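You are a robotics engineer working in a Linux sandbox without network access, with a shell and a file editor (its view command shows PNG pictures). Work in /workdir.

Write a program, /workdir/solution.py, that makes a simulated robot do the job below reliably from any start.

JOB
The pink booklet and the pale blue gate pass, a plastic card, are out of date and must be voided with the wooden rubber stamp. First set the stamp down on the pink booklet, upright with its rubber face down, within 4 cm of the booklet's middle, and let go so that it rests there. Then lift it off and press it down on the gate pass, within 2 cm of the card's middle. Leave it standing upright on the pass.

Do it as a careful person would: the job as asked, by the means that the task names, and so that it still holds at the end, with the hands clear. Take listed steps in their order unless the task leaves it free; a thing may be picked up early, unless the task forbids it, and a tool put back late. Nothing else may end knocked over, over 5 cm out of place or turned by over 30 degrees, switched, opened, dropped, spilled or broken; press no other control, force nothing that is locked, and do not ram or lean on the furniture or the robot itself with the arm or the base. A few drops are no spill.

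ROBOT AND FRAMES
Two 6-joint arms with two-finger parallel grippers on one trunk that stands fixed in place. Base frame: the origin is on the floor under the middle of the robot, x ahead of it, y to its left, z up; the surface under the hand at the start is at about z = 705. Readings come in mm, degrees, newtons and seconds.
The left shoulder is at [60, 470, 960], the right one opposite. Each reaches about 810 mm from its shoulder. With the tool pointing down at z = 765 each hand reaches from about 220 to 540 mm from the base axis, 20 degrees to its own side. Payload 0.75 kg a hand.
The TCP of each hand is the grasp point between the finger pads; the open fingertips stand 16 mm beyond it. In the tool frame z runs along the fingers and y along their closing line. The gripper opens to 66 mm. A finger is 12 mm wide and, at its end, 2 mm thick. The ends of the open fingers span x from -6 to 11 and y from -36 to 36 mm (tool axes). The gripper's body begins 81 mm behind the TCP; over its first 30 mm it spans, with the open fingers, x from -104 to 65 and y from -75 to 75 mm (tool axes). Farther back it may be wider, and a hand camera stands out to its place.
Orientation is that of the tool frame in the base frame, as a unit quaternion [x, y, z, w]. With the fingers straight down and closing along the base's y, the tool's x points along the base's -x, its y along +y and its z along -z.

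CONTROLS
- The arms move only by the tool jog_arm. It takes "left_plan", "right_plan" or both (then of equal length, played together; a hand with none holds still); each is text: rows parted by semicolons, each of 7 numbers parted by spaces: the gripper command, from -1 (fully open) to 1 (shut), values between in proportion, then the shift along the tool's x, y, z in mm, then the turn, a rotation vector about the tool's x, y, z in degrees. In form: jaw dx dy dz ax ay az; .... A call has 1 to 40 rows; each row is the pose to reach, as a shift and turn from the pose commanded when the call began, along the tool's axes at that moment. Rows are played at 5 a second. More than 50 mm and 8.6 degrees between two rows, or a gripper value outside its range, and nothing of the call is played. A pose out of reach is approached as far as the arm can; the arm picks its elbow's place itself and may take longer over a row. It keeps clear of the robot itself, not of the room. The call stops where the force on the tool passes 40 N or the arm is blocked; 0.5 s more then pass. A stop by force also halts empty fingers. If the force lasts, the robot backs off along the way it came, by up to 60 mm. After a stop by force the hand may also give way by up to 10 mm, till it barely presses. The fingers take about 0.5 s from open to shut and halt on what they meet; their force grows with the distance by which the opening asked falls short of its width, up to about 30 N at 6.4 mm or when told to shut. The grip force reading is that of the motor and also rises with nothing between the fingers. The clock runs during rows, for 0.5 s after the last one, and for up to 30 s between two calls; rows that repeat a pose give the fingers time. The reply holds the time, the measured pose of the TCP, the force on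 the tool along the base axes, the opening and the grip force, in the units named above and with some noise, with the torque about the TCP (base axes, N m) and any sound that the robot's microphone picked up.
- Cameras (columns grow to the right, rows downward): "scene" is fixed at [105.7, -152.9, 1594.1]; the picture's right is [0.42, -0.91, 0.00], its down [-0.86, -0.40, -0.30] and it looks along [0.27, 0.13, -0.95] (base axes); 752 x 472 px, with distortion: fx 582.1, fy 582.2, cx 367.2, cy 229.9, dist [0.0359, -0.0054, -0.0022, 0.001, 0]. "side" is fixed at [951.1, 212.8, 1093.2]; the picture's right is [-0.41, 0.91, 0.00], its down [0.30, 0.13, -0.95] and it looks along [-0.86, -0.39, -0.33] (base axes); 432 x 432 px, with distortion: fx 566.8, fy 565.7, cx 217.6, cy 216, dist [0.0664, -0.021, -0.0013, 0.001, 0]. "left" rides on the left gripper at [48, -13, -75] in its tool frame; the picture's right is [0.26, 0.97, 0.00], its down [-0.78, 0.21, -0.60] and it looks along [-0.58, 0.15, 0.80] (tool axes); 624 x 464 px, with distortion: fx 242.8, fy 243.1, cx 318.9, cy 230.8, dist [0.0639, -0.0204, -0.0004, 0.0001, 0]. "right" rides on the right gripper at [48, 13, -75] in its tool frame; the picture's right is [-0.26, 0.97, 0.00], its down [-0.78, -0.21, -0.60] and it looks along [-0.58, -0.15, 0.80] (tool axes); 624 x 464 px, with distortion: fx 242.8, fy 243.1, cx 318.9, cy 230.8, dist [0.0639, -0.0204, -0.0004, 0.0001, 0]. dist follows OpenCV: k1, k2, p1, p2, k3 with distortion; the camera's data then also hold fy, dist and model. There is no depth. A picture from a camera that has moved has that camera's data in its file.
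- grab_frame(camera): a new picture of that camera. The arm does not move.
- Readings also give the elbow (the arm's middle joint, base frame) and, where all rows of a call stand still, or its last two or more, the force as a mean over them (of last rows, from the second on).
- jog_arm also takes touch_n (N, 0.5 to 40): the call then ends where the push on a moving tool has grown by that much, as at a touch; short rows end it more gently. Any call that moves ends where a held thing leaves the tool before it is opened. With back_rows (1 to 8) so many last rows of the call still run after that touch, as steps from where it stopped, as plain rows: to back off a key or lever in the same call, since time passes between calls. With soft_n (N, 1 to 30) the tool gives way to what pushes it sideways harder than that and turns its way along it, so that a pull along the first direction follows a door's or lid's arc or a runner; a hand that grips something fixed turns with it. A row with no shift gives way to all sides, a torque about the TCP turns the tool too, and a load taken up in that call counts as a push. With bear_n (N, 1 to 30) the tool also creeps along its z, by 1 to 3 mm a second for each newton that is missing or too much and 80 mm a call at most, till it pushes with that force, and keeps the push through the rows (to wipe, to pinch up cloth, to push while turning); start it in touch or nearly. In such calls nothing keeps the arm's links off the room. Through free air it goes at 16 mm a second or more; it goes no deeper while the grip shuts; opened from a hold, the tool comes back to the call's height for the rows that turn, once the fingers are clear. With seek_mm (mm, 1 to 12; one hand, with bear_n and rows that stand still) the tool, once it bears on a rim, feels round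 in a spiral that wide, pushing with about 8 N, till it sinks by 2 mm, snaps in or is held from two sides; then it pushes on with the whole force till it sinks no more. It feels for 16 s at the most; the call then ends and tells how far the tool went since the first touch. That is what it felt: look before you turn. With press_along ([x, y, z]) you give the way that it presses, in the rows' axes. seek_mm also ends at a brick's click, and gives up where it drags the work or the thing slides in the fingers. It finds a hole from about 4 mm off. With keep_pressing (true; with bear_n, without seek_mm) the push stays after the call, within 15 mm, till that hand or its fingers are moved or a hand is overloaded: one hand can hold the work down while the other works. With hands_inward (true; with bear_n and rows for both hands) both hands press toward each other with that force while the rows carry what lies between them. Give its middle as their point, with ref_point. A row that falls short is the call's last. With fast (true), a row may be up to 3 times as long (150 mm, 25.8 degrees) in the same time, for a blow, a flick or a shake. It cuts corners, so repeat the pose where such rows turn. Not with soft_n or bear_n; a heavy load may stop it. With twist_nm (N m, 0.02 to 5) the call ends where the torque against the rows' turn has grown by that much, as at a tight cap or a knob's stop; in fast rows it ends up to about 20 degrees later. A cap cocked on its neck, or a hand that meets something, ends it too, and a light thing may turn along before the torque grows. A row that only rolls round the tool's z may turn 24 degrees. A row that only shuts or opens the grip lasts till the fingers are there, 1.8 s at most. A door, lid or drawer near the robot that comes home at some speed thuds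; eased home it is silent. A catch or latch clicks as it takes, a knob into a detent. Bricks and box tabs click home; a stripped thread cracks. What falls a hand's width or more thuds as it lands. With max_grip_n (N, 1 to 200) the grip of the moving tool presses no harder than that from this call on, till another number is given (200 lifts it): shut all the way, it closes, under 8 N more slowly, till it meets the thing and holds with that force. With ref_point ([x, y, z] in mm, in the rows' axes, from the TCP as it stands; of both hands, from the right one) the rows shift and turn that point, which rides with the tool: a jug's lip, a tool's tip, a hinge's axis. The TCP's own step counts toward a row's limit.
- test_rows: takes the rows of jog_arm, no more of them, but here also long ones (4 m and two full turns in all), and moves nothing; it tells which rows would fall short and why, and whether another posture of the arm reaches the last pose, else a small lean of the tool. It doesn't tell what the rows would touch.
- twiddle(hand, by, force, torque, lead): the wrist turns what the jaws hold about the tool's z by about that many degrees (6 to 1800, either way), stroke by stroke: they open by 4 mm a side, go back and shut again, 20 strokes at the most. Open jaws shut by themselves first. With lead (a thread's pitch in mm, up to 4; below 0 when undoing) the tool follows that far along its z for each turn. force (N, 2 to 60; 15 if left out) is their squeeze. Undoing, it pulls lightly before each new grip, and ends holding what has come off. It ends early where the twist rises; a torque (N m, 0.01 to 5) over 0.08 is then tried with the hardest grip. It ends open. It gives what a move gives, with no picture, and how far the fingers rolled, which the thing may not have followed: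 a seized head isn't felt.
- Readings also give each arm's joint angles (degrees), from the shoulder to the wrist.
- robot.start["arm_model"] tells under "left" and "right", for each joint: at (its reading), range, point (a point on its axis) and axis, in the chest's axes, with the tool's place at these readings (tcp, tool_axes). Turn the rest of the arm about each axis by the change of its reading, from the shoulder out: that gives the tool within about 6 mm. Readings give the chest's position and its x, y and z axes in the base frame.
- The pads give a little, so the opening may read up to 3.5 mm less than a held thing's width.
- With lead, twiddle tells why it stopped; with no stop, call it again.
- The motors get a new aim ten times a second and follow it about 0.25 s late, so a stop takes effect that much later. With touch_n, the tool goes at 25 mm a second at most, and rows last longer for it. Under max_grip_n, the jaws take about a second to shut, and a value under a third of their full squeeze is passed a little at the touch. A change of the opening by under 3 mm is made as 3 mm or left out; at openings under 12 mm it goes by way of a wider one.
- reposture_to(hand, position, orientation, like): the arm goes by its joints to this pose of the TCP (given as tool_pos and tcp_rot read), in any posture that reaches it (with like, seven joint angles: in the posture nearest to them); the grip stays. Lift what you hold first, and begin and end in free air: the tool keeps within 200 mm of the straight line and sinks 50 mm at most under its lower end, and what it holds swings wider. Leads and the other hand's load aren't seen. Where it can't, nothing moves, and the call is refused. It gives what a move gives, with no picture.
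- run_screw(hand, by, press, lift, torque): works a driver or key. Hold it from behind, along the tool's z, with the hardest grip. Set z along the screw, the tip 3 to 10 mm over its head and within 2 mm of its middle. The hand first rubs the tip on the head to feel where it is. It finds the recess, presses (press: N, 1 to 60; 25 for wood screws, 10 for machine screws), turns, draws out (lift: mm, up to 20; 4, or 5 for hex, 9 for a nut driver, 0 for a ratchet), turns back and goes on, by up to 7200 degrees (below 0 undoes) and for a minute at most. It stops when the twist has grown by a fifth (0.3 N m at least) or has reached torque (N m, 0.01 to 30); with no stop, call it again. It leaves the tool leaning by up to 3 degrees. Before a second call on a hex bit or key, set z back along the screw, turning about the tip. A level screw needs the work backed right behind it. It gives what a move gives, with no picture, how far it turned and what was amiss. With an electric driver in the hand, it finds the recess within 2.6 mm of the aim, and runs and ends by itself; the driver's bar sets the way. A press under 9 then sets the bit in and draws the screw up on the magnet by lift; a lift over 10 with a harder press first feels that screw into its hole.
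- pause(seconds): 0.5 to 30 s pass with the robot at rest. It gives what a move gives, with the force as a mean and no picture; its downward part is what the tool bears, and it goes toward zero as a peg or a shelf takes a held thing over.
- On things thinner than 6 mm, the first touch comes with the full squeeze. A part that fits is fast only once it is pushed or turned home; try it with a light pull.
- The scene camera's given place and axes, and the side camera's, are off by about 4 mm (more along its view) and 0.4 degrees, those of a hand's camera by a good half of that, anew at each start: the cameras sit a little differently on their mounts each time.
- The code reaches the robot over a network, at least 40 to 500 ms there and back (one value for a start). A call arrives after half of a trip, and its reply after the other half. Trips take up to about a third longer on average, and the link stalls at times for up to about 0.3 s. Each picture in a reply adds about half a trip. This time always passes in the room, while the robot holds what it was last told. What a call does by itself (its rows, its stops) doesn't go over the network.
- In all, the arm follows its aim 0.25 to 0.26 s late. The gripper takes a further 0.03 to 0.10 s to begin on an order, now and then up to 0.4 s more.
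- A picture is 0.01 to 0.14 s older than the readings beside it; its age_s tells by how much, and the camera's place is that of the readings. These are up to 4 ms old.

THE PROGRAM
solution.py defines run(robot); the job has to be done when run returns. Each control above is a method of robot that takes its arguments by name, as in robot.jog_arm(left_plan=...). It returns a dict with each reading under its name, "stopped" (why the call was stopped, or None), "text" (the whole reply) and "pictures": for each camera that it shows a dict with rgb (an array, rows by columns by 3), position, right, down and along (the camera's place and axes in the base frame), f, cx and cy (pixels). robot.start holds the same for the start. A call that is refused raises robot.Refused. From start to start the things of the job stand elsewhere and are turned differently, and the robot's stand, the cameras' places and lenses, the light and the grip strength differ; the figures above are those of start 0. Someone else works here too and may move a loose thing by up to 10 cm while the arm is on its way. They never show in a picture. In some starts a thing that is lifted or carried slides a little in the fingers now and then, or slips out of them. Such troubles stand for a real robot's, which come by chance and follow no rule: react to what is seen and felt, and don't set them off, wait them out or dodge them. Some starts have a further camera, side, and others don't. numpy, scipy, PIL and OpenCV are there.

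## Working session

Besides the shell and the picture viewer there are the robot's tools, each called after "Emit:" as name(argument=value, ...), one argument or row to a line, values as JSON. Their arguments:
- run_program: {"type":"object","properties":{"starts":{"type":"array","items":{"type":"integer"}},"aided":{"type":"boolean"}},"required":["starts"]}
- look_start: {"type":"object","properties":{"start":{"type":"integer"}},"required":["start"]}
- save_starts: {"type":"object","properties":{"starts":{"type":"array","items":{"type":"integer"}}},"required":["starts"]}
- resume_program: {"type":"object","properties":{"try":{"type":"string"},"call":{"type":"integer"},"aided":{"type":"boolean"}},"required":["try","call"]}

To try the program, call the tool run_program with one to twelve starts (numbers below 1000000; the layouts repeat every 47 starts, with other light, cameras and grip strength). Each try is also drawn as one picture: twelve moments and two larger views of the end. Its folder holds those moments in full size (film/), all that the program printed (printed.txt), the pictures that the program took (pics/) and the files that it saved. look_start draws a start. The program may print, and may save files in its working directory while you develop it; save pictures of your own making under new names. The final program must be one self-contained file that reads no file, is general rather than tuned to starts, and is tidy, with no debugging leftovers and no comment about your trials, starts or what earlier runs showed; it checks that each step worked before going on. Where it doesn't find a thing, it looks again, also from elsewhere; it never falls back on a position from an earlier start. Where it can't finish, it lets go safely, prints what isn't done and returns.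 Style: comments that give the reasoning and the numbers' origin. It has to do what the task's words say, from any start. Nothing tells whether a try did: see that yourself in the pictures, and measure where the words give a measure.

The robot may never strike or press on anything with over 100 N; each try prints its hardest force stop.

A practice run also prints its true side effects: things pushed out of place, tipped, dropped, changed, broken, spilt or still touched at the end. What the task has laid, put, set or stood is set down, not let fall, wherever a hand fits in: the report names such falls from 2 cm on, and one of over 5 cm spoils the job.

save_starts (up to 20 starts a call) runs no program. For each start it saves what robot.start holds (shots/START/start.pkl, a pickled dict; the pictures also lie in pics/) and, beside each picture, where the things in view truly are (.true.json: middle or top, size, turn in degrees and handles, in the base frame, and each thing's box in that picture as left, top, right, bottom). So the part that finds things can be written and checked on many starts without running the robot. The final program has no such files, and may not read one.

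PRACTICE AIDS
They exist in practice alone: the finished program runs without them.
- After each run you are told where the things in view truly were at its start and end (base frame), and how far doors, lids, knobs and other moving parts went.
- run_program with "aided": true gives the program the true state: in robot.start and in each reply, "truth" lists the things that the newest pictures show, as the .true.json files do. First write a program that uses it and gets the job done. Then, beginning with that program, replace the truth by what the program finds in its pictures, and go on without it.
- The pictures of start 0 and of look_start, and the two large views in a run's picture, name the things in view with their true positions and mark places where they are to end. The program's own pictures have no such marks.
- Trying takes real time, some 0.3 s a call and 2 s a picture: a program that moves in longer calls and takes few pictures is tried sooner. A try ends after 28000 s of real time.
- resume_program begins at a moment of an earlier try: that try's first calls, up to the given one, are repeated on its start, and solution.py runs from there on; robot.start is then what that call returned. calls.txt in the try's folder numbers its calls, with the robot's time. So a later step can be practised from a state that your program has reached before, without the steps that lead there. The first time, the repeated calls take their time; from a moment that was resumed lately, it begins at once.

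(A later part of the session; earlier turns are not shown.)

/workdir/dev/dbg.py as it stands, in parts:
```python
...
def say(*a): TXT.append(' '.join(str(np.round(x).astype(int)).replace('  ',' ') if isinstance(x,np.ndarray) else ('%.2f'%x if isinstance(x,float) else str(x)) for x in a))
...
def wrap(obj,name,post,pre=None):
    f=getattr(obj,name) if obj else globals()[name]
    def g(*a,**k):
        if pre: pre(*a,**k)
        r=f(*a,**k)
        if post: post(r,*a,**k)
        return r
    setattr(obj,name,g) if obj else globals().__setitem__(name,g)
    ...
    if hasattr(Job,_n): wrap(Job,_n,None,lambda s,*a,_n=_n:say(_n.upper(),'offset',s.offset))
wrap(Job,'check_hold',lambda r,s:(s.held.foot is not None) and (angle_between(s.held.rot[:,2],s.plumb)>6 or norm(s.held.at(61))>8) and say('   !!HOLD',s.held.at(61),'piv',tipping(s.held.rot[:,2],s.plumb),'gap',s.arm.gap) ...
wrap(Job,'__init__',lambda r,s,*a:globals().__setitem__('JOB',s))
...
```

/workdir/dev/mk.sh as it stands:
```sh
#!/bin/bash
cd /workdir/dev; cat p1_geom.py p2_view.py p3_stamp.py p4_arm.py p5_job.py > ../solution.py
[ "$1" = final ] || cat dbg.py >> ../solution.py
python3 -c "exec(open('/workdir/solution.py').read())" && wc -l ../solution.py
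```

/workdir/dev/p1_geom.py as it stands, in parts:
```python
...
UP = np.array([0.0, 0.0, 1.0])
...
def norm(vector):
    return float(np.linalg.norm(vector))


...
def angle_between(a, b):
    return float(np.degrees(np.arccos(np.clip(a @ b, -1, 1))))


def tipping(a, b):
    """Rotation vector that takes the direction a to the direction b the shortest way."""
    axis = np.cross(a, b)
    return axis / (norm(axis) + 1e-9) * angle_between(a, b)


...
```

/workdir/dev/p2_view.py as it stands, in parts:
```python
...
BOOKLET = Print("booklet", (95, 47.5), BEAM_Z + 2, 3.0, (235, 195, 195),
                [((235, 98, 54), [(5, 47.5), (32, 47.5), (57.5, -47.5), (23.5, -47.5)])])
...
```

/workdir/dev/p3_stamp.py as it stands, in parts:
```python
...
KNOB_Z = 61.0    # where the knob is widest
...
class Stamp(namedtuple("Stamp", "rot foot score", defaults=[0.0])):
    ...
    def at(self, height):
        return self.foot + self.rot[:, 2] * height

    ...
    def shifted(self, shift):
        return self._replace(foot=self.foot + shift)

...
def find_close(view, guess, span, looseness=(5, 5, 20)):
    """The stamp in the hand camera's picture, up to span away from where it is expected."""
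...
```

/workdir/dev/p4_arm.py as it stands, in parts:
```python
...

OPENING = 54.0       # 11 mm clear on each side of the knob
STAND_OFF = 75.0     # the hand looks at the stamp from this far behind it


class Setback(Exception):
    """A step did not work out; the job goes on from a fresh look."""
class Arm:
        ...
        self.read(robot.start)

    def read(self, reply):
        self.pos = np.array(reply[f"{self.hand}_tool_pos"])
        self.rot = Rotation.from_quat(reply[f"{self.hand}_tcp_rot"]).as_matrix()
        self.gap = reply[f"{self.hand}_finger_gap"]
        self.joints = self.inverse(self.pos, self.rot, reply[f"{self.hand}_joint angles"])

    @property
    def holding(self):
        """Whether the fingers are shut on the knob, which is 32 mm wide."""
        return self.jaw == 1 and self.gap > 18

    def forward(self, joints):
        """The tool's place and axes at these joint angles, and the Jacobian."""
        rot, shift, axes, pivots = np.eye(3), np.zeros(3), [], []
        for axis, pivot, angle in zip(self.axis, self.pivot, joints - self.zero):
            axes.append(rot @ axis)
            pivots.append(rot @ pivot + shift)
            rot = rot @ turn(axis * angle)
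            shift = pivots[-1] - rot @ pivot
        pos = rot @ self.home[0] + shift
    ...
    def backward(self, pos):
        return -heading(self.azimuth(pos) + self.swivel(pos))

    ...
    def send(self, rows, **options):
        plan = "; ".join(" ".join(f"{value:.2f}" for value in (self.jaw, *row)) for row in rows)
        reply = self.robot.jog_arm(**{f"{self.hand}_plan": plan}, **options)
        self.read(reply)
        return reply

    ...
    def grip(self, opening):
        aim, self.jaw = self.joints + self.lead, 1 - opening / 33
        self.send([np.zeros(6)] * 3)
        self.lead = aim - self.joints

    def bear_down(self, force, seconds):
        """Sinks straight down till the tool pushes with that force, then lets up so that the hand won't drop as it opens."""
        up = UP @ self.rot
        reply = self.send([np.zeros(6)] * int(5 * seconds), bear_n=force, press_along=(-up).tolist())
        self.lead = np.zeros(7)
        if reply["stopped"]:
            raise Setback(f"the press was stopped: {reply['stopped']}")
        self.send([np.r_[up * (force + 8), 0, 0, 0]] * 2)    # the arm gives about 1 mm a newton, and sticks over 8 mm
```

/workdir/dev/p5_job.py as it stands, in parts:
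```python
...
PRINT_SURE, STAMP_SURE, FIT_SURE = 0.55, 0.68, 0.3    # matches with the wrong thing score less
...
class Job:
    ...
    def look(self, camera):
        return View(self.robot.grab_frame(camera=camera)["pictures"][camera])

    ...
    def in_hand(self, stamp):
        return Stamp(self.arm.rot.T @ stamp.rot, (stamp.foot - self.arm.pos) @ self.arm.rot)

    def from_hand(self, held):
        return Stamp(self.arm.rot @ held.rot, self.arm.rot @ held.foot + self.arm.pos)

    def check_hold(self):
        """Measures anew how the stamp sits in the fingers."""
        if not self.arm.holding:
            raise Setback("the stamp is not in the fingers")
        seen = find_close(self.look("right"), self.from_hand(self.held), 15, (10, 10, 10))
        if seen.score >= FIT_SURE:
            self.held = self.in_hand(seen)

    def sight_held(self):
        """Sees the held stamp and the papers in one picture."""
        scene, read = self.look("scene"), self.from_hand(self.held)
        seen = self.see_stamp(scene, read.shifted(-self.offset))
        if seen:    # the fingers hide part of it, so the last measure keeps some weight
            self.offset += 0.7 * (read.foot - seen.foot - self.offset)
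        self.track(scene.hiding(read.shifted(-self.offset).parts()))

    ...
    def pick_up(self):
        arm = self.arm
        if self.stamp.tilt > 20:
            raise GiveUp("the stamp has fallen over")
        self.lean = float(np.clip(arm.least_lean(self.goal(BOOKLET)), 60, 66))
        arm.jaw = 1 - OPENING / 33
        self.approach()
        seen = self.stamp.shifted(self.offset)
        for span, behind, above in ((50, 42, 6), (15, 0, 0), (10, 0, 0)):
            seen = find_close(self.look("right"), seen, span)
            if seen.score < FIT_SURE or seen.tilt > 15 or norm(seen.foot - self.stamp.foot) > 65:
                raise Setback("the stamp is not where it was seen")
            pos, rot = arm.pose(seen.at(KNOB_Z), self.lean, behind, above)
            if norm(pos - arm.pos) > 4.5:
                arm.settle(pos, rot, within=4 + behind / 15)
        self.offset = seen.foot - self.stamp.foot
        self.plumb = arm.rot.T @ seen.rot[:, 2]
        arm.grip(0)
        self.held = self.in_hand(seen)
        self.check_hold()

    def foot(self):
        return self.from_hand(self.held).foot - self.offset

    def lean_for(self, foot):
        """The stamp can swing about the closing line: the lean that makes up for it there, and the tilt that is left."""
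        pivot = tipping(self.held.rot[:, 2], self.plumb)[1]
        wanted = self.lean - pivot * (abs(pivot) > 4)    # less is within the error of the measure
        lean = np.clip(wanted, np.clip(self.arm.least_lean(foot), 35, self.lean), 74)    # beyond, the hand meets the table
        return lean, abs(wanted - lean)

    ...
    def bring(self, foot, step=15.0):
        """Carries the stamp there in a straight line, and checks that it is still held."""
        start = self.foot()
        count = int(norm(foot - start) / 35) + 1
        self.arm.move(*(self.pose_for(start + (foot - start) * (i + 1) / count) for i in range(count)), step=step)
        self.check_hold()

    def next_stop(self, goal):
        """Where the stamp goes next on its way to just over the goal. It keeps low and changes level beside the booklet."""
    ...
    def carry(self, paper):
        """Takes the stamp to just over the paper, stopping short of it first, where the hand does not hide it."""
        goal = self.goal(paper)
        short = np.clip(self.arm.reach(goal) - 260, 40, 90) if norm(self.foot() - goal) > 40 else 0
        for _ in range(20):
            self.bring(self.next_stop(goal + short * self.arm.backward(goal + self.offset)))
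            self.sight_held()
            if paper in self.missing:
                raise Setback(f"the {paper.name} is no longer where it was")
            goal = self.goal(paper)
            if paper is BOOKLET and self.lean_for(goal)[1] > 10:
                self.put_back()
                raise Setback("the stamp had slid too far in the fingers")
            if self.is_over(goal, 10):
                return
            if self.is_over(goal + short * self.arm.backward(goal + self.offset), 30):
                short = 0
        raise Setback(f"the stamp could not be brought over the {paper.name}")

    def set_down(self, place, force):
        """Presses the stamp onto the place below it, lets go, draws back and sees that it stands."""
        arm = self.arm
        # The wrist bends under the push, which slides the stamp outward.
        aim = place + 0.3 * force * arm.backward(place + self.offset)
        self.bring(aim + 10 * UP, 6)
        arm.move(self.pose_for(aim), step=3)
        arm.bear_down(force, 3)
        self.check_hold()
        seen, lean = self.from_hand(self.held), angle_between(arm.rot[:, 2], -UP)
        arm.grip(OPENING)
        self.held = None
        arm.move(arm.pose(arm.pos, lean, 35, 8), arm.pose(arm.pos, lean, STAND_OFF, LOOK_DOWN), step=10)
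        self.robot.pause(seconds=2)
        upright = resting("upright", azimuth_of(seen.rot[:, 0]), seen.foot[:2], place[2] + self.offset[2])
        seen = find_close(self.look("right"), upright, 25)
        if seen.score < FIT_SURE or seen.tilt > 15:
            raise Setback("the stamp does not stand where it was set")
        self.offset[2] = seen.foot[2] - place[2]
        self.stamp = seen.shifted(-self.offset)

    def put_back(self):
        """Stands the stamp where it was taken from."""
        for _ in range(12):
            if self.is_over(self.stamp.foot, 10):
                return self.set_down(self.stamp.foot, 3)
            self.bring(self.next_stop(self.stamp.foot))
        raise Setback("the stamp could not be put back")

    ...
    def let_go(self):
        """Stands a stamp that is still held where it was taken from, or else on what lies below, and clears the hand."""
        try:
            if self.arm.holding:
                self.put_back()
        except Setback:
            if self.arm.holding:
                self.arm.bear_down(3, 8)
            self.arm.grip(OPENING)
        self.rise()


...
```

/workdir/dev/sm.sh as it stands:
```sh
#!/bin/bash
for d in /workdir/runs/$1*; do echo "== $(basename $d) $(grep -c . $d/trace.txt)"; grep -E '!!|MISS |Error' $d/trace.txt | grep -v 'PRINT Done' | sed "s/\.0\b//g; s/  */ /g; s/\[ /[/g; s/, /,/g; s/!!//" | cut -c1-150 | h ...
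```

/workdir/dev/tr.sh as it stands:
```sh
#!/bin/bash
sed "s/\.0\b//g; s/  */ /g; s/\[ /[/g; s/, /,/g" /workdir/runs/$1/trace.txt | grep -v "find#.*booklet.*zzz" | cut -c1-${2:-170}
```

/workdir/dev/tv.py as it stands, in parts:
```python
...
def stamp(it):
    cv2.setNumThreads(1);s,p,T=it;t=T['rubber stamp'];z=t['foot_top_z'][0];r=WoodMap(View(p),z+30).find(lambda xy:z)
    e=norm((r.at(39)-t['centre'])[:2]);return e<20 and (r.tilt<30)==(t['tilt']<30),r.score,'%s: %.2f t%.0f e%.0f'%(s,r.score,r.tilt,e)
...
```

```bash
cd /workdir; dev/sm.sh 016 8; dev/tr.sh 016_start113 150 | grep -n "" | sed -n 46,86p | cut -c1-135
```

```text
== 016_start108 101
MISS booklet 21.92 true [-13 20 1] tilt 0;MISS gate pass 3.37 true [-4 1 0] tilt 0;
== 016_start109 105
MISS booklet 22.39 true [-12 21 1] tilt 0;MISS gate pass 0.71 true [-1 -1 0] tilt 0;
== 016_start110 104
MISS booklet 18.80 true [-9 17 1] tilt 0;MISS gate pass 4.64 true [3 4 0] tilt 0;
== 016_start111 109
MISS booklet 19.45 true [-6 19 1] tilt 0; HOLD [0 1 0] piv [0 7 0] gap 29.20; HOLD [2 1 1] piv [0 10 -1] gap 28.30; HOLD [2 1 0] piv [0 11 -1] gap 28.30; HOLD [2 1 1] piv [0 10 -1] gap 28.30; HOLD [1 1 0] piv [0 10 -1] gap 28.30; HOLD [2 1 1] piv [0 10 -1] gap 28.30; HOLD [2 1 1] piv [0 11 -1] gap 28.30;
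== 016_start112 96
MISS booklet 23.56 true [-10 21 1] tilt 0;MISS gate pass 2.63 true [1 1 0] tilt 0;
== 016_start113 198
 MOVED B [438,34,756] [442,39,756] -138.00 -138.00 0;MISS booklet 21.25 true [-15 15 1] tilt 0; HOLD [19 2 11] piv [-3 4 6] gap 19.90; jog t64 [426 57 844] F [3 2 0] g 0.00 26 j [1 -11 -2] stopped in row 1 (right hand): the held thing left the tool; the commanded pose is now the meas;PRINT Trying again: the right arm was stopped: stopped in row 1 (right hand): the held thing left the tool; the commanded pose is now the measured one; MOVED B [441,30,756] [463,14,756] -138.00 -137.00 0; TRACKED booklet [25 -17 0]; MOVED B [463,12,752] [463,-7,744] -140.00 -141.00 22;
== 016_start114 106
MISS booklet 19.16 true [-8 18 1] tilt 0;MISS gate pass 3.08 true [2 4 0] tilt 0;
== 016_start115 99
MISS booklet 15.44 true [-7 15 1] tilt 0;MISS gate pass 8.43 true [3 7 0] tilt 0;
46: jog t46 [421 58 814] F [5 7 -3] g 54.00 0 j [1 -15 0] 
47: jog t49 [377 -3 870] F [7 12 -9] g 54.00 0 j [-2 -19 2] 
48: pau t51 [377 -4 870] F [6 10 -9] g 54.00 0 j [-2 -19 2] 
49: close#18 0.60 tilt 3 d [-2 3 -1] err [-8 4 -1] inhand [9 -1 89] T [427,53,796] 0
50: see#19 0.76 d [2 2 0] err [-7 0 0]
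51: find#19 b 0.67 v0.5 err [-6 2 1]
52: find#19 g 0.42 v0.5 err [-107 114 0]
53:MISS booklet 21.25 true [-15 15 1] tilt 0
54:PRINT The stamp stands 21 mm from the middle of the booklet.
55:PICK_UP offset [1 3 -1]
56: close#20 0.60 tilt 3 d [-2 1 0] err [-8 4 -1] inhand [9 -1 90] T [427,53,796] 0
57: jog t55 [399 24 832] F [-6 -11 6] g 54.00 0 j [0 -21 0] 
58: jog t56 [395 23 822] F [3 3 5] g 54.00 0 j [0 -22 0] 
59: close#21 0.64 tilt 3 d [-1 1 0] err [-10 5 0] inhand [-17 1 38] T [427,53,796] 0
60: jog t58 [416 60 818] F [-9 -13 5] g 54.00 0 j [-1 -15 1] 
61: close#22 0.61 tilt 3 d [3 0 1] err [-6 5 0] inhand [-1 -5 0] T [427,53,796] 0
62: jog t59 [422 59 820] F [-9 -13 5] g 54.00 0 j [2 -15 -2] 
63: jog t60 [423 59 820] F [-9 -12 5] g 28.80 33 j [1 -14 -1] 
64: close#23 0.57 tilt 4 d [1 0 0] err [-7 6 0] inhand [2 1 -1] T [428,52,796] 0
65:CARRY offset [2 1 0]
66: jog t62 [424 59 842] F [10 14 -11] g 19.90 0 j [0 -12 0] 
67: close#24 0.54 tilt 9 d [0 3 -20] err [-7 8 2] inhand [19 2 11] T [430,53,796] 0
68: !!HOLD [19 2 11] piv [-3 4 6] gap 19.90
69: see#25 NONE
70: find#25 b 0.47 v0.3 err [-10 4 1]
71: find#25 g 0.40 v0.6 err [-103 114 0]
72: jog t64 [426 57 844] F [3 2 0] g 0.00 26 j [1 -11 -2] stopped in row 1 (right hand): the held thing left the tool; the commanded po
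73:!!PRINT Trying again: the right arm was stopped: stopped in row 1 (right hand): the held thing left the tool; the commanded pose is 
74: !!MOVED B [441,30,756] [463,14,756] -138.00 -137.00 0
75: jog t66 [426 58 845] F [0 -2 -1] g 53.80 0 j [1 -11 -1] 
76:SURVEY offset [2 1 0]
77: jog t67 [426 59 906] F [-1 -2 -9] g 53.80 0 j [-2 -4 2] 
78: rep t69 [438 -436 909] F [13 3 -6] g 53.80 0 j [-2 -14 1] 
79: find#26 b 0.68 v1 err [-6 5 1]
80: find#26 g 0.58 v1 err [-9 2 0]
81: !!TRACKED booklet [25 -17 0]
82: findS#26 0.78 tilt 0 [452 39 796] err [-6 2 0]
83:PICK_UP offset [2 1 0]
84: rep t73 [406 -24 931] F [-8 -12 2] g 53.80 0 j [1 -8 -1] 
85: jog t74 [405 -21 857] F [-1 -1 5] g 53.80 0 j [1 -18 -1] 
86: close#28 0.61 tilt 3 d [-4 3 -2] err [-9 6 -1] inhand [-7 5 86] T [457,37,796] 0
```

View /workdir/runs/016_start113/film.png

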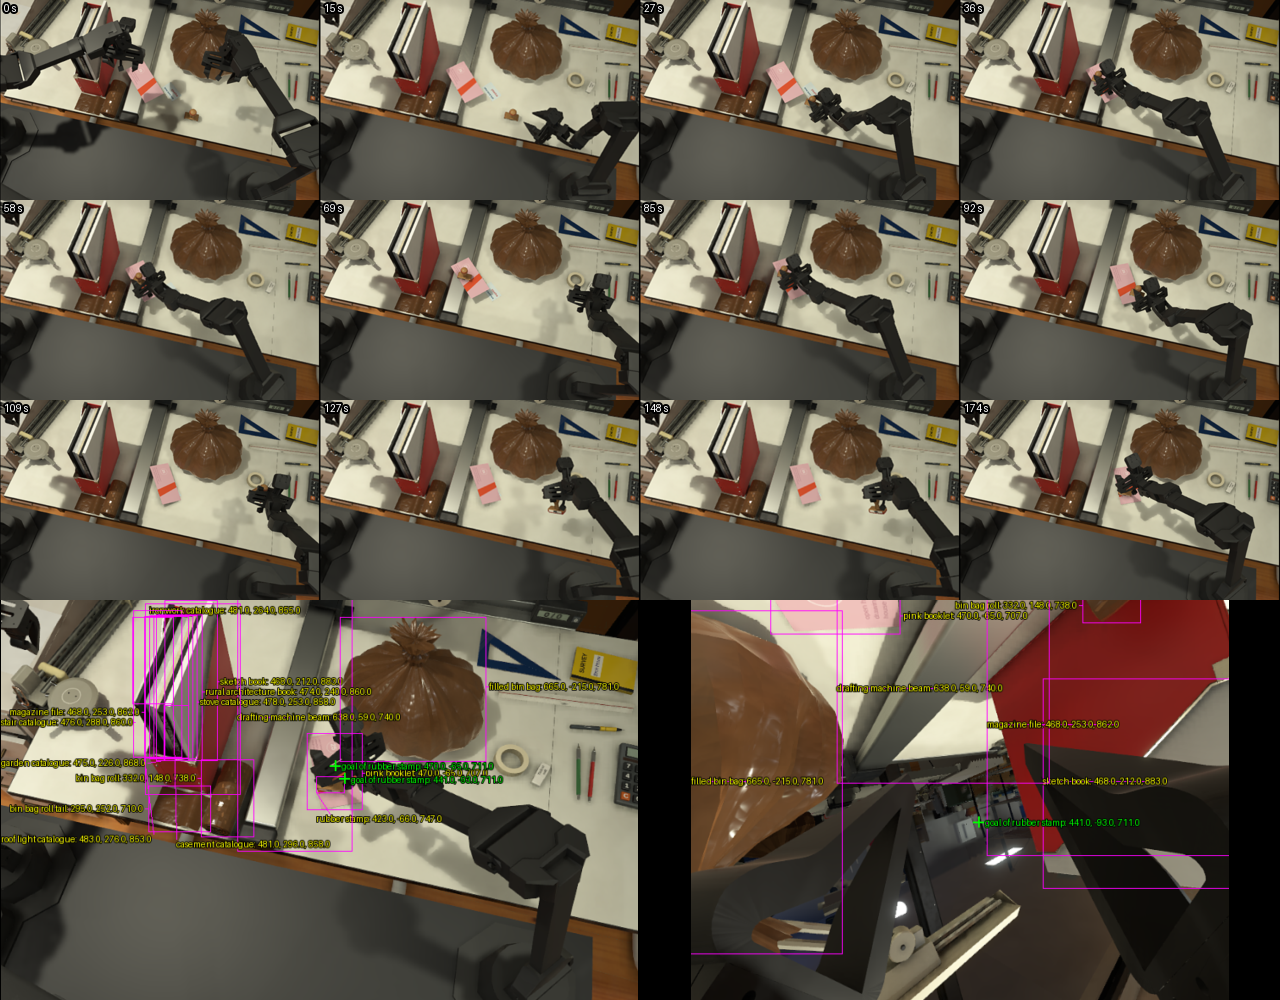

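```bash
cd /workdir/dev; python3 - <<'EOF'
s=open('p4_arm.py').read()
s=s.replace('''    @property
    def holding(self):
        """Whether the fingers are shut on the knob, which is 32 mm wide."""
        return self.jaw == 1 and self.gap > 18

''','')
s=s.replace('''        self.gap = reply[f"{self.hand}_finger_gap"]
''','''        self.squeezing = reply[f"{self.hand}_grasp_force"] > 4
''')
s=s.replace('''OPENING = 54.0       # 11 mm clear on each side of the knob
''','''OPENING = 54.0       # 11 mm clear on each side of the knob
HOLD = 25.0          # the full squeeze on the 32 mm knob; fingers told to shut would shoot a sliding knob out like a pip
''')
s=s.replace('''        up = UP @ self.rot
        reply = self.send([np.zeros(6)] * int(5 * seconds), bear_n=force, press_along=(-up).tolist())
        self.lead = np.zeros(7)
''','''        up, height = UP @ self.rot, self.pos[2]
        reply = self.send([np.zeros(6)] * int(5 * seconds), bear_n=force, press_along=(-up).tolist())
        sunk, self.lead = height - self.pos[2], np.zeros(7)
''')
s=s.replace('''sticks over 8 mm
''','''sticks over 8 mm
        return sunk
''')
s=s.replace('''then lets up so that the hand won't drop as it opens."""''','''then lets up so that the hand won't drop as it opens.

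        Returns how far it sank.
        """''')
open('p4_arm.py','w').write(s)
s=open('p5_job.py').read()
s=s.replace('''        if not self.arm.holding:
            raise Setback("the stamp is not in the fingers")
        seen = find_close(self.look("right"), self.from_hand(self.held), 15, (10, 10, 10))
        if seen.score >= FIT_SURE:
            self.held = self.in_hand(seen)
''','''        seen = find_close(self.look("right"), self.from_hand(self.held), 25, (10, 10, 10))
        if seen.score >= FIT_SURE:
            self.held = self.in_hand(seen)
        if not self.arm.squeezing and (seen.score < FIT_SURE or norm(self.held.at(KNOB_Z)) > 13):
            raise Setback("the stamp is not in the fingers")

    def poorly_held(self):
        """Whether the grip has gone slack, or the knob has slid to the edge of the 12 mm pads."""
        return not self.arm.squeezing or norm(self.held.at(KNOB_Z)) > 9
''')
s=s.replace("arm.grip(0)","arm.grip(HOLD)")
s=s.replace('''            self.bring(self.next_stop(goal + short * self.arm.backward(goal + self.offset)))
            self.sight_held()
''','''            self.bring(self.next_stop(goal + short * self.arm.backward(goal + self.offset)))
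            # A sliding stamp is taken anew while its old place is near, or if it cannot be stood on the booklet as it is.
            if (self.poorly_held() and norm(self.foot() - self.stamp.foot) < 60
                    or paper is BOOKLET and self.lean_for(goal)[1] > 10):
                self.put_back()
                raise Setback("the stamp slid in the fingers")
            self.sight_held()
''')
s=s.replace('''            if paper is BOOKLET and self.lean_for(goal)[1] > 10:
                self.put_back()
                raise Setback("the stamp had slid too far in the fingers")
''','')
s=s.replace('''        arm.bear_down(force, 3)
        self.check_hold()
''','''        if arm.squeezing and arm.bear_down(force, 3) > 30:    # slack fingers would only run down the handle
            raise Setback("the stamp met nothing")
        self.check_hold()
        pressed = arm.squeezing
''')
s=s.replace('''        self.stamp = seen.shifted(-self.offset)

''','''        self.stamp = seen.shifted(-self.offset)
        if not pressed:
            raise Setback("the stamp slid in the fingers")

''')
s=s.replace('''                if not self.arm.holding:
                    self.held = self.stamp = None''','''                if not self.arm.squeezing:
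                    self.held = self.stamp = None''')
s=s.replace('''            if self.arm.holding:
                self.put_back()''','''            if self.held is not None:
                self.put_back()''')
s=s.replace('''            if self.arm.holding:
                self.arm.bear_down(3, 8)''','''            if self.arm.squeezing:
                self.arm.bear_down(3, 8)''')
open('p5_job.py','w').write(s)
s=open('dbg.py').read()
s=s.replace("(s.held.foot is not None) and (angle_between(s.held.rot[:,2],s.plumb)>6 or norm(s.held.at(61))>8) and say('   !!HOLD',s.held.at(61),'piv',tipping(s.held.rot[:,2],s.plumb),'gap',s.arm.gap))","_hold(s))")
s=s.replace("wrap(Job,'check_hold'","""def _hold(s):
    now=np.r_[s.held.at(61),tipping(s.held.rot[:,2],s.plumb)]
    if (angle_between(s.held.rot[:,2],s.plumb)>6 or s.poorly_held()) and norm(now-ST.get('h',0))>4: ST['h']=now;say('   !!HOLD',now,s.arm.squeezing)
wrap(Job,'check_hold'""")
open('dbg.py','w').write(s)
EOF
./mk.sh
```

```text
986 ../solution.py
```

Emit:
run_program(
  starts=[113,111,108],
  aided=true,
)

```text
start 113: the program ran to its end; ended at 96 s after 80 calls; force stops 0; side effects: none; picture: runs/017_start113/film.png
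truly, at the start (base frame, mm): rubber stamp middle [335.0, -205.0, 744.0], turned -90.0 degrees; pink booklet middle [438.0, 34.0, 756.0], turned -138.0 degrees; expired gate pass middle [440.0, -94.0, 706.0], turned 47.0 degrees; sketch book middle [468.0, 212.0, 883.0], turned -91.0 degrees; garden catalogue middle [475.0, 226.0, 868.0], turned -91.0 degrees; rural architecture book middle [474.0, 240.0, 860.0], turned -91.0 degrees; stove catalogue middle [478.0, 253.0, 858.0], turned -91.0 degrees; ironwork catalogue middle [481.0, 264.0, 855.0], turned -91.0 degrees; roof light catalogue middle [483.0, 276.0, 853.0], turned -91.0 degrees; stair catalogue middle [476.0, 288.0, 860.0], turned -91.0 degrees; bin bag roll middle [332.0, 148.0, 738.0], turned -93.0 degrees; magazine file middle [468.0, 253.0, 862.0], turned -91.0 degrees; casement catalogue middle [481.0, 296.0, 858.0], turned -91.0 degrees; filled bin bag middle [665.0, -215.0, 781.0]; bin bag roll tail middle [295.0, 252.0, 710.0], its own corners [[255.0, 317.0, 705.0], [249.0, 197.0, 710.0], [334.0, 192.0, 708.0], [340.0, 312.0, 705.0]], 96% lying open; drafting machine beam middle [638.0, 58.0, 740.0], slid to 0.0 (shut -420.0, open 20.0)
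truly, at the end (base frame, mm): rubber stamp middle [439.0, -89.0, 745.0], turned -112.0 degrees; pink booklet middle [439.0, 35.0, 756.0], turned -138.0 degrees; expired gate pass middle [440.0, -94.0, 706.0], turned 47.0 degrees; filled bin bag middle [665.0, -215.0, 781.0]; bin bag roll middle [332.0, 148.0, 738.0], turned -93.0 degrees; stair catalogue middle [476.0, 288.0, 860.0], turned -91.0 degrees; casement catalogue middle [481.0, 296.0, 858.0], turned -91.0 degrees; roof light catalogue middle [483.0, 276.0, 853.0], turned -91.0 degrees; ironwork catalogue middle [481.0, 264.0, 855.0], turned -91.0 degrees; stove catalogue middle [478.0, 253.0, 858.0], turned -91.0 degrees; sketch book middle [468.0, 212.0, 883.0], turned -91.0 degrees; drafting machine beam middle [638.0, 58.0, 740.0], slid to -0.0 (shut -420.0, open 20.0); rural architecture book middle [474.0, 240.0, 860.0], turned -91.0 degrees; garden catalogue middle [475.0, 226.0, 868.0], turned -91.0 degrees; magazine file middle [468.0, 253.0, 862.0], turned -91.0 degrees; folded drafting arm protractor head middle [482.0, 565.0, 766.0], turned to -0.0 degrees (shut -45.0, open 45.0)
truly, parts that move: drafting machine beam slides from -420 (shut) to 20 (open) mm: 0 at the start, -0.1 to 0 on the way, -0 at the end; folded drafting arm protractor head turns from -45 (shut) to 45 (open) degrees: -0 at the start, -0 to -0 on the way, -0 at the end; drawing lamp upper arm turns from -5 (shut) to 35 (open) degrees: -0 at the start, -0 to -0 on the way, -0 at the end; calculator clear key slides from 0 (shut) to 3 (open) mm: -0 at the start, -0 to -0 on the way, -0 at the end; calculator one key slides from 0 (shut) to 3 (open) mm: -0 at the start, -0 to -0 on the way, -0 at the end; calculator zero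 key slides from 0 (shut) to 3 (open) mm: -0 at the start, -0 to -0 on the way, -0 at the end; calculator four key slides from 0 (shut) to 3 (open) mm: -0 at the start, -0 to -0 on the way, -0 at the end
The stamp stands 21 mm from the middle of the booklet.
The stamp stands 5 mm from the middle of the gate pass.

start 111: the program ran to its end; ended at 100 s after 86 calls; force stops 0; side effects: none; picture: runs/017_start111/film.png
truly, at the start (base frame, mm): rubber stamp middle [351.0, -282.0, 744.0], turned -90.0 degrees; pink booklet middle [488.0, 34.0, 756.0], turned -138.0 degrees; expired gate pass middle [455.0, -225.0, 706.0], turned -179.0 degrees; sketch book middle [518.0, 212.0, 883.0], turned -91.0 degrees; bin bag roll middle [382.0, 148.0, 738.0], turned -93.0 degrees; drafting tape middle [630.0, -465.0, 714.0], turned -90.0 degrees; rural architecture book middle [524.0, 240.0, 860.0], turned -91.0 degrees; eraser middle [610.0, -535.0, 711.0], turned -20.0 degrees; filled bin bag middle [715.0, -215.0, 781.0]; roof light catalogue middle [533.0, 276.0, 853.0], turned -91.0 degrees; stair catalogue middle [526.0, 288.0, 860.0], turned -91.0 degrees; magazine file middle [518.0, 253.0, 862.0], turned -91.0 degrees; bin bag roll tail middle [345.0, 252.0, 710.0], its own corners [[305.0, 317.0, 705.0], [299.0, 197.0, 710.0], [384.0, 192.0, 708.0], [390.0, 312.0, 705.0]], 96% lying open; clutch pencil middle [640.0, -620.0, 710.0], turned 2.0 degrees
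truly, at the end (base frame, mm): rubber stamp middle [443.0, -227.0, 745.0], turned -118.0 degrees; pink booklet middle [489.0, 36.0, 756.0], turned -138.0 degrees; expired gate pass middle [455.0, -225.0, 706.0], turned -179.0 degrees; filled bin bag middle [715.0, -215.0, 781.0]; drafting tape middle [630.0, -465.0, 714.0], turned -90.0 degrees; stair catalogue middle [526.0, 288.0, 860.0], turned -91.0 degrees; roof light catalogue middle [533.0, 276.0, 853.0], turned -91.0 degrees; sketch book middle [518.0, 212.0, 883.0], turned -91.0 degrees; rural architecture book middle [524.0, 240.0, 860.0], turned -91.0 degrees; eraser middle [610.0, -535.0, 711.0], turned -20.0 degrees; magazine file middle [518.0, 253.0, 862.0], turned -91.0 degrees; folded drafting arm protractor head middle [532.0, 565.0, 766.0], turned to -0.0 degrees (shut -45.0, open 45.0)
truly, parts that move: folded drafting arm protractor head turns from -45 (shut) to 45 (open) degrees: -0 at the start, -0 to -0 on the way, -0 at the end; calculator four key slides from 0 (shut) to 3 (open) mm: -0 at the start, -0 to -0 on the way, -0 at the end; calculator eight key slides from 0 (shut) to 3 (open) mm: -0 at the start, -0 to -0 on the way, -0 at the end; drafting machine beam slides from -420 (shut) to 20 (open) mm: 0 at the start, -0.1 to 0 on the way, -0.1 at the end; drawing lamp upper arm turns from -5 (shut) to 35 (open) degrees: -0 at the start, -0 to -0 on the way, -0 at the end
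The stamp stands 26 mm from the middle of the booklet.
The stamp stands 12 mm from the middle of the gate pass.

start 108: the program ran to its end; ended at 92 s after 80 calls; force stops 0; side effects: none; picture: runs/017_start108/film.png
truly, at the start (base frame, mm): rubber stamp middle [326.0, -170.0, 744.0], turned -90.0 degrees; pink booklet middle [388.0, 84.0, 756.0], turned -138.0 degrees; expired gate pass middle [279.0, -63.0, 706.0], turned -136.0 degrees; sketch book middle [418.0, 262.0, 883.0], turned -91.0 degrees; rural architecture book middle [424.0, 290.0, 860.0], turned -91.0 degrees; stove catalogue middle [428.0, 303.0, 858.0], turned -91.0 degrees; bin bag roll middle [282.0, 198.0, 738.0], turned -93.0 degrees; ironwork catalogue middle [431.0, 314.0, 855.0], turned -91.0 degrees; magazine file middle [418.0, 303.0, 862.0], turned -91.0 degrees; roof light catalogue middle [433.0, 326.0, 853.0], turned -91.0 degrees; stair catalogue middle [426.0, 338.0, 860.0], turned -91.0 degrees; casement catalogue middle [431.0, 346.0, 858.0], turned -91.0 degrees; drafting machine beam middle [588.0, 108.0, 740.0], slid to 0.0 (shut -420.0, open 20.0); filled bin bag middle [615.0, -165.0, 781.0]; drafting tape middle [530.0, -415.0, 714.0], turned -90.0 degrees; bin bag roll tail middle [245.0, 302.0, 710.0], its own corners [[206.0, 367.0, 705.0], [199.0, 247.0, 710.0], [284.0, 242.0, 708.0], [290.0, 362.0, 705.0]], 96% lying open
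truly, at the end (base frame, mm): rubber stamp middle [280.0, -64.0, 745.0], turned -67.0 degrees; pink booklet middle [390.0, 80.0, 756.0], turned -138.0 degrees; expired gate pass middle [279.0, -63.0, 706.0], turned -136.0 degrees; stair catalogue middle [426.0, 338.0, 860.0], turned -91.0 degrees; casement catalogue middle [431.0, 346.0, 858.0], turned -91.0 degrees; roof light catalogue middle [433.0, 326.0, 853.0], turned -91.0 degrees; sketch book middle [418.0, 262.0, 883.0], turned -91.0 degrees; ironwork catalogue middle [431.0, 314.0, 855.0], turned -91.0 degrees; stove catalogue middle [428.0, 303.0, 858.0], turned -91.0 degrees; rural architecture book middle [424.0, 290.0, 860.0], turned -91.0 degrees; magazine file middle [418.0, 303.0, 862.0], turned -91.0 degrees; filled bin bag middle [615.0, -165.0, 781.0]; bin bag roll middle [282.0, 198.0, 738.0], turned -93.0 degrees; drafting tape middle [530.0, -415.0, 714.0], turned -90.0 degrees; drafting machine beam middle [588.0, 108.0, 740.0], slid to 0.1 (shut -420.0, open 20.0)
truly, parts that move: drafting machine beam slides from -420 (shut) to 20 (open) mm: 0 at the start, 0 to 0.1 on the way, 0.1 at the end; calculator clear key slides from 0 (shut) to 3 (open) mm: -0 at the start, -0 to -0 on the way, -0 at the end; calculator one key slides from 0 (shut) to 3 (open) mm: -0 at the start, -0 to -0 on the way, -0 at the end; calculator four key slides from 0 (shut) to 3 (open) mm: -0 at the start, -0 to -0 on the way, -0 at the end; calculator zero key slides from 0 (shut) to 3 (open) mm: -0 at the start, -0 to -0 on the way, -0 at the end; calculator two key slides from 0 (shut) to 3 (open) mm: -0 at the start, -0 to -0 on the way, -0 at the end; calculator seven key slides from 0 (shut) to 3 (open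) mm: -0 at the start, -0 to -0 on the way, -0 at the end; calculator five key slides from 0 (shut) to 3 (open) mm: -0 at the start, -0 to -0 on the way, -0 at the end
The stamp stands 19 mm from the middle of the booklet.
The stamp stands 2 mm from the middle of the gate pass.
```

```bash
cd /workdir; dev/sm.sh 017 8; grep -ho " g [0-9.]* [0-9]* " runs/017_*/trace.txt | awk '$2<40' | sort | uniq -c | tr '\n' ';'; echo; dev/tr.sh 017_start111 150 | tail -26 | grep -v find | cut -c1-125; for r in 016_start111 015_start108 016_start113 012_start103; do echo $r; grep -E " g [0-9.]+ [0-3] j" runs/$r/trace.txt | awk '{print}' | grep -v " g 5[0-9]\| g 6" | cut -c1-80; done
```

```text
== 017_start108 103
MISS booklet 19.43 true [-10 20 1] tilt 0; HOLD [7 -1 1 1 10 -1] True;MISS gate pass 1.98 true [1 -1 0] tilt 0;
== 017_start111 102
MISS booklet 26.46 true [-10 21 1] tilt 0;MISS gate pass 11.81 true [-12 -2 0] tilt 0;
== 017_start113 104
MISS booklet 20.96 true [-11 17 1] tilt 0;MISS gate pass 4.76 true [-1 5 0] tilt 0;
      4  g 27.80 16 ;      4  g 27.90 19 ;      7  g 27.90 20 ;      3  g 28.00 18 ;      2  g 28.40 16 ;      3  g 28.40 17 ;      1  g 28.40 18 ;      3  g 28.40 19 ;      2  g 28.60 18 ;      1  g 28.80 18 ;      2  g 29.00 19 ;      8  g 29.10 32 ;      4  g 29.10 33 ;      1  g 29.20 19 ;      1  g 29.20 20 ;      7  g 29.30 19 ;      1  g 29.30 20 ;      2  g 29.80 20 ;      4  g 30.00 19 ;      5  g 30.00 20 ;
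 jog t77 [412 -213 796] F [8 7 -13] g 29.10 33 j [1 -48 0] 
 close#34 0.57 tilt 5 d [0 -1 1] err [15 -24 2] inhand [0 0 2] T [399,-186,772] 6
 see#35 0.83 d [-2 4 0] err [0 9 -1]
 jog t79 [395 -294 792] F [8 4 -10] g 29.10 32 j [-30 -51 4] 
 close#36 0.59 tilt 5 d [-1 1 -1] err [14 -22 2] inhand [0 1 2] T [380,-269,767] 5
 see#37 0.84 d [2 0 0] err [4 10 0]
 jog t82 [466 -255 793] F [-9 -7 7] g 29.10 32 j [0 -45 0] 
 close#38 0.52 tilt 5 d [0 1 -1] err [11 -26 1] inhand [0 1 3] T [456,-225,768] 6
 see#39 0.80 d [2 2 0] err [2 7 -1]
SET_DOWN offset [11 -33 2]
 jog t84 [466 -254 780] F [-10 -6 7] g 29.10 33 j [0 -40 0] 
 close#40 0.54 tilt 4 d [0 -1 0] err [10 -25 1] inhand [0 1 3] T [456,-227,755] 4
 jog t86 [463 -257 772] F [5 5 7] g 29.10 33 j [0 -50 -1] 
 jogB t90 [466 -256 771] F [-3 -3 19] g 29.10 32 j [0 -52 -1] 
 jog t90 [459 -259 770] F [9 3 -11] g 29.10 32 j [0 -50 -1] 
 close#41 0.57 tilt 5 d [0 0 0] err [12 -26 1] inhand [0 1 3] T [447,-230,746] 4
 jog t92 [457 -260 767] F [6 5 -11] g 54.10 0 j [0 -49 -1] 
 jog t95 [391 -295 822] F [8 2 -16] g 54.10 0 j [0 -51 0] 
 pau t98 [390 -296 822] F [7 1 -15] g 54.10 0 j [0 -51 0] 
 close#42 0.59 tilt 2 d [5 -3 -2] err [18 -31 0] inhand [7 0 96] T [443,-227,745] 0
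 see#43 0.81 d [-3 8 0] err [3 8 0]
MISS gate pass 11.81 true [-12 -2 0] tilt 0
PRINT The stamp stands 12 mm from the middle of the gate pass.
 jog t100 [390 -297 906] F [-3 1 -12] g 54.10 0 j [-2 -29 2] 
016_start111
  jog t62 [497 32 841] F [ 12 16 -11] g 29.20 0 j [ 0 -7 0] 
015_start108
  jog t26 [ 306 -162 780] F [ 4  4 -16] g 29.60 0 j [-46 -54  6] 
016_start113
  jog t62 [424 59 842] F [ 10 14 -11] g 19.90 0 j [ 0 -12  0] 
012_start103
```

```bash
cd /workdir; dev/tr.sh 017_start108 150 | sed -n 33,76p | grep -v "find#.* g " | cut -c1-125
```

```text
 jog t36 [362 108 830] F [-7 -15 5] g 28.40 17 j [1 -10 -1] 
 close#14 0.60 tilt 4 d [1 0 1] err [-12 11 -7] inhand [-1 -1 1] T [375,98,815] 5
 see#15 0.72 d [-3 -3 0] err [0 -5 -2]
 find#15 b 0.39 v0.2 err [0 -2 1]
SET_DOWN offset [-13 12 -5]
 jog t38 [366 110 819] F [-7 -14 7] g 28.40 16 j [-1 -11 1] 
 close#16 0.59 tilt 5 d [0 0 0] err [-12 11 -7] inhand [-1 -1 1] T [378,100,804] 5
 jog t40 [368 111 812] F [-7 -14 8] g 28.40 17 j [-1 -12 1] 
 jogB t43 [369 113 811] F [-7 -10 10] g 28.40 16 j [1 -13 -1] 
 jog t44 [369 113 811] F [5 7 -3] g 28.40 17 j [1 -13 -1] 
 close#17 0.57 tilt 6 d [0 0 0] err [-13 11 -7] inhand [-1 -1 0] T [381,102,797] 5
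 jog t46 [368 111 808] F [2 8 -3] g 54.20 0 j [-1 -13 1] 
 jog t49 [334 43 864] F [7 12 -7] g 54.20 0 j [1 -18 -1] 
 pau t51 [334 43 864] F [7 12 -9] g 54.20 0 j [1 -18 -1] 
 close#18 0.67 tilt 3 d [-6 2 -5] err [-19 7 -10] inhand [14 10 90] T [378,103,796] 0
 see#19 0.79 d [8 3 0] err [3 -5 0]
MISS booklet 19.43 true [-10 20 1] tilt 0
PRINT The stamp stands 19 mm from the middle of the booklet.
PICK_UP offset [-13 12 -10]
 close#20 0.67 tilt 3 d [-9 0 0] err [-19 8 -11] inhand [14 10 90] T [378,103,796] 0
 jog t54 [341 74 819] F [-5 -12 7] g 54.20 0 j [1 -20 -1] 
 close#21 0.66 tilt 4 d [0 3 2] err [-19 10 -9] inhand [-12 2 43] T [378,103,796] 0
 jog t56 [358 115 809] F [-8 -14 5] g 54.20 0 j [-2 -13 2] 
 close#22 0.64 tilt 5 d [6 0 2] err [-13 11 -7] inhand [-3 -7 1] T [378,103,796] 0
 jog t57 [367 112 810] F [-8 -15 6] g 54.20 0 j [0 -12 0] 
 jog t58 [369 112 810] F [-7 -14 6] g 27.80 16 j [2 -12 -1] 
 close#23 0.60 tilt 5 d [4 -3 0] err [-13 11 -7] inhand [-1 -1 -1] T [382,100,796] 0
CARRY offset [-15 11 -7]
 jog t60 [367 111 832] F [8 17 -11] g 27.80 16 j [0 -10 0] 
 close#24 0.60 tilt 5 d [0 0 -1] err [-12 10 -8] inhand [0 -1 -1] T [380,100,818] 0
 see#25 0.71 d [-3 -4 0] err [1 -6 -1]
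 find#25 b 0.37 v0.2 err [1 -1 1]
 jog t63 [336 33 835] F [7 14 -10] g 28.40 19 j [-13 -23 9] 
 close#26 0.59 tilt 7 d [-1 -3 -7] err [-13 10 -7] inhand [7 -1 1] T [349,24,814] 11
 !!HOLD [7 -1 1 1 10 -1] True
 see#27 0.70 d [3 3 0] err [3 -2 -1]
 jog t67 [306 -42 842] F [8 11 -9] g 28.40 18 j [-63 -22 44] 
 close#28 0.57 tilt 4 d [0 -1 0] err [-5 4 -8] inhand [8 -1 0] T [311,-50,822] 2
 see#29 0.74 d [-8 8 0] err [3 -3 -2]
```

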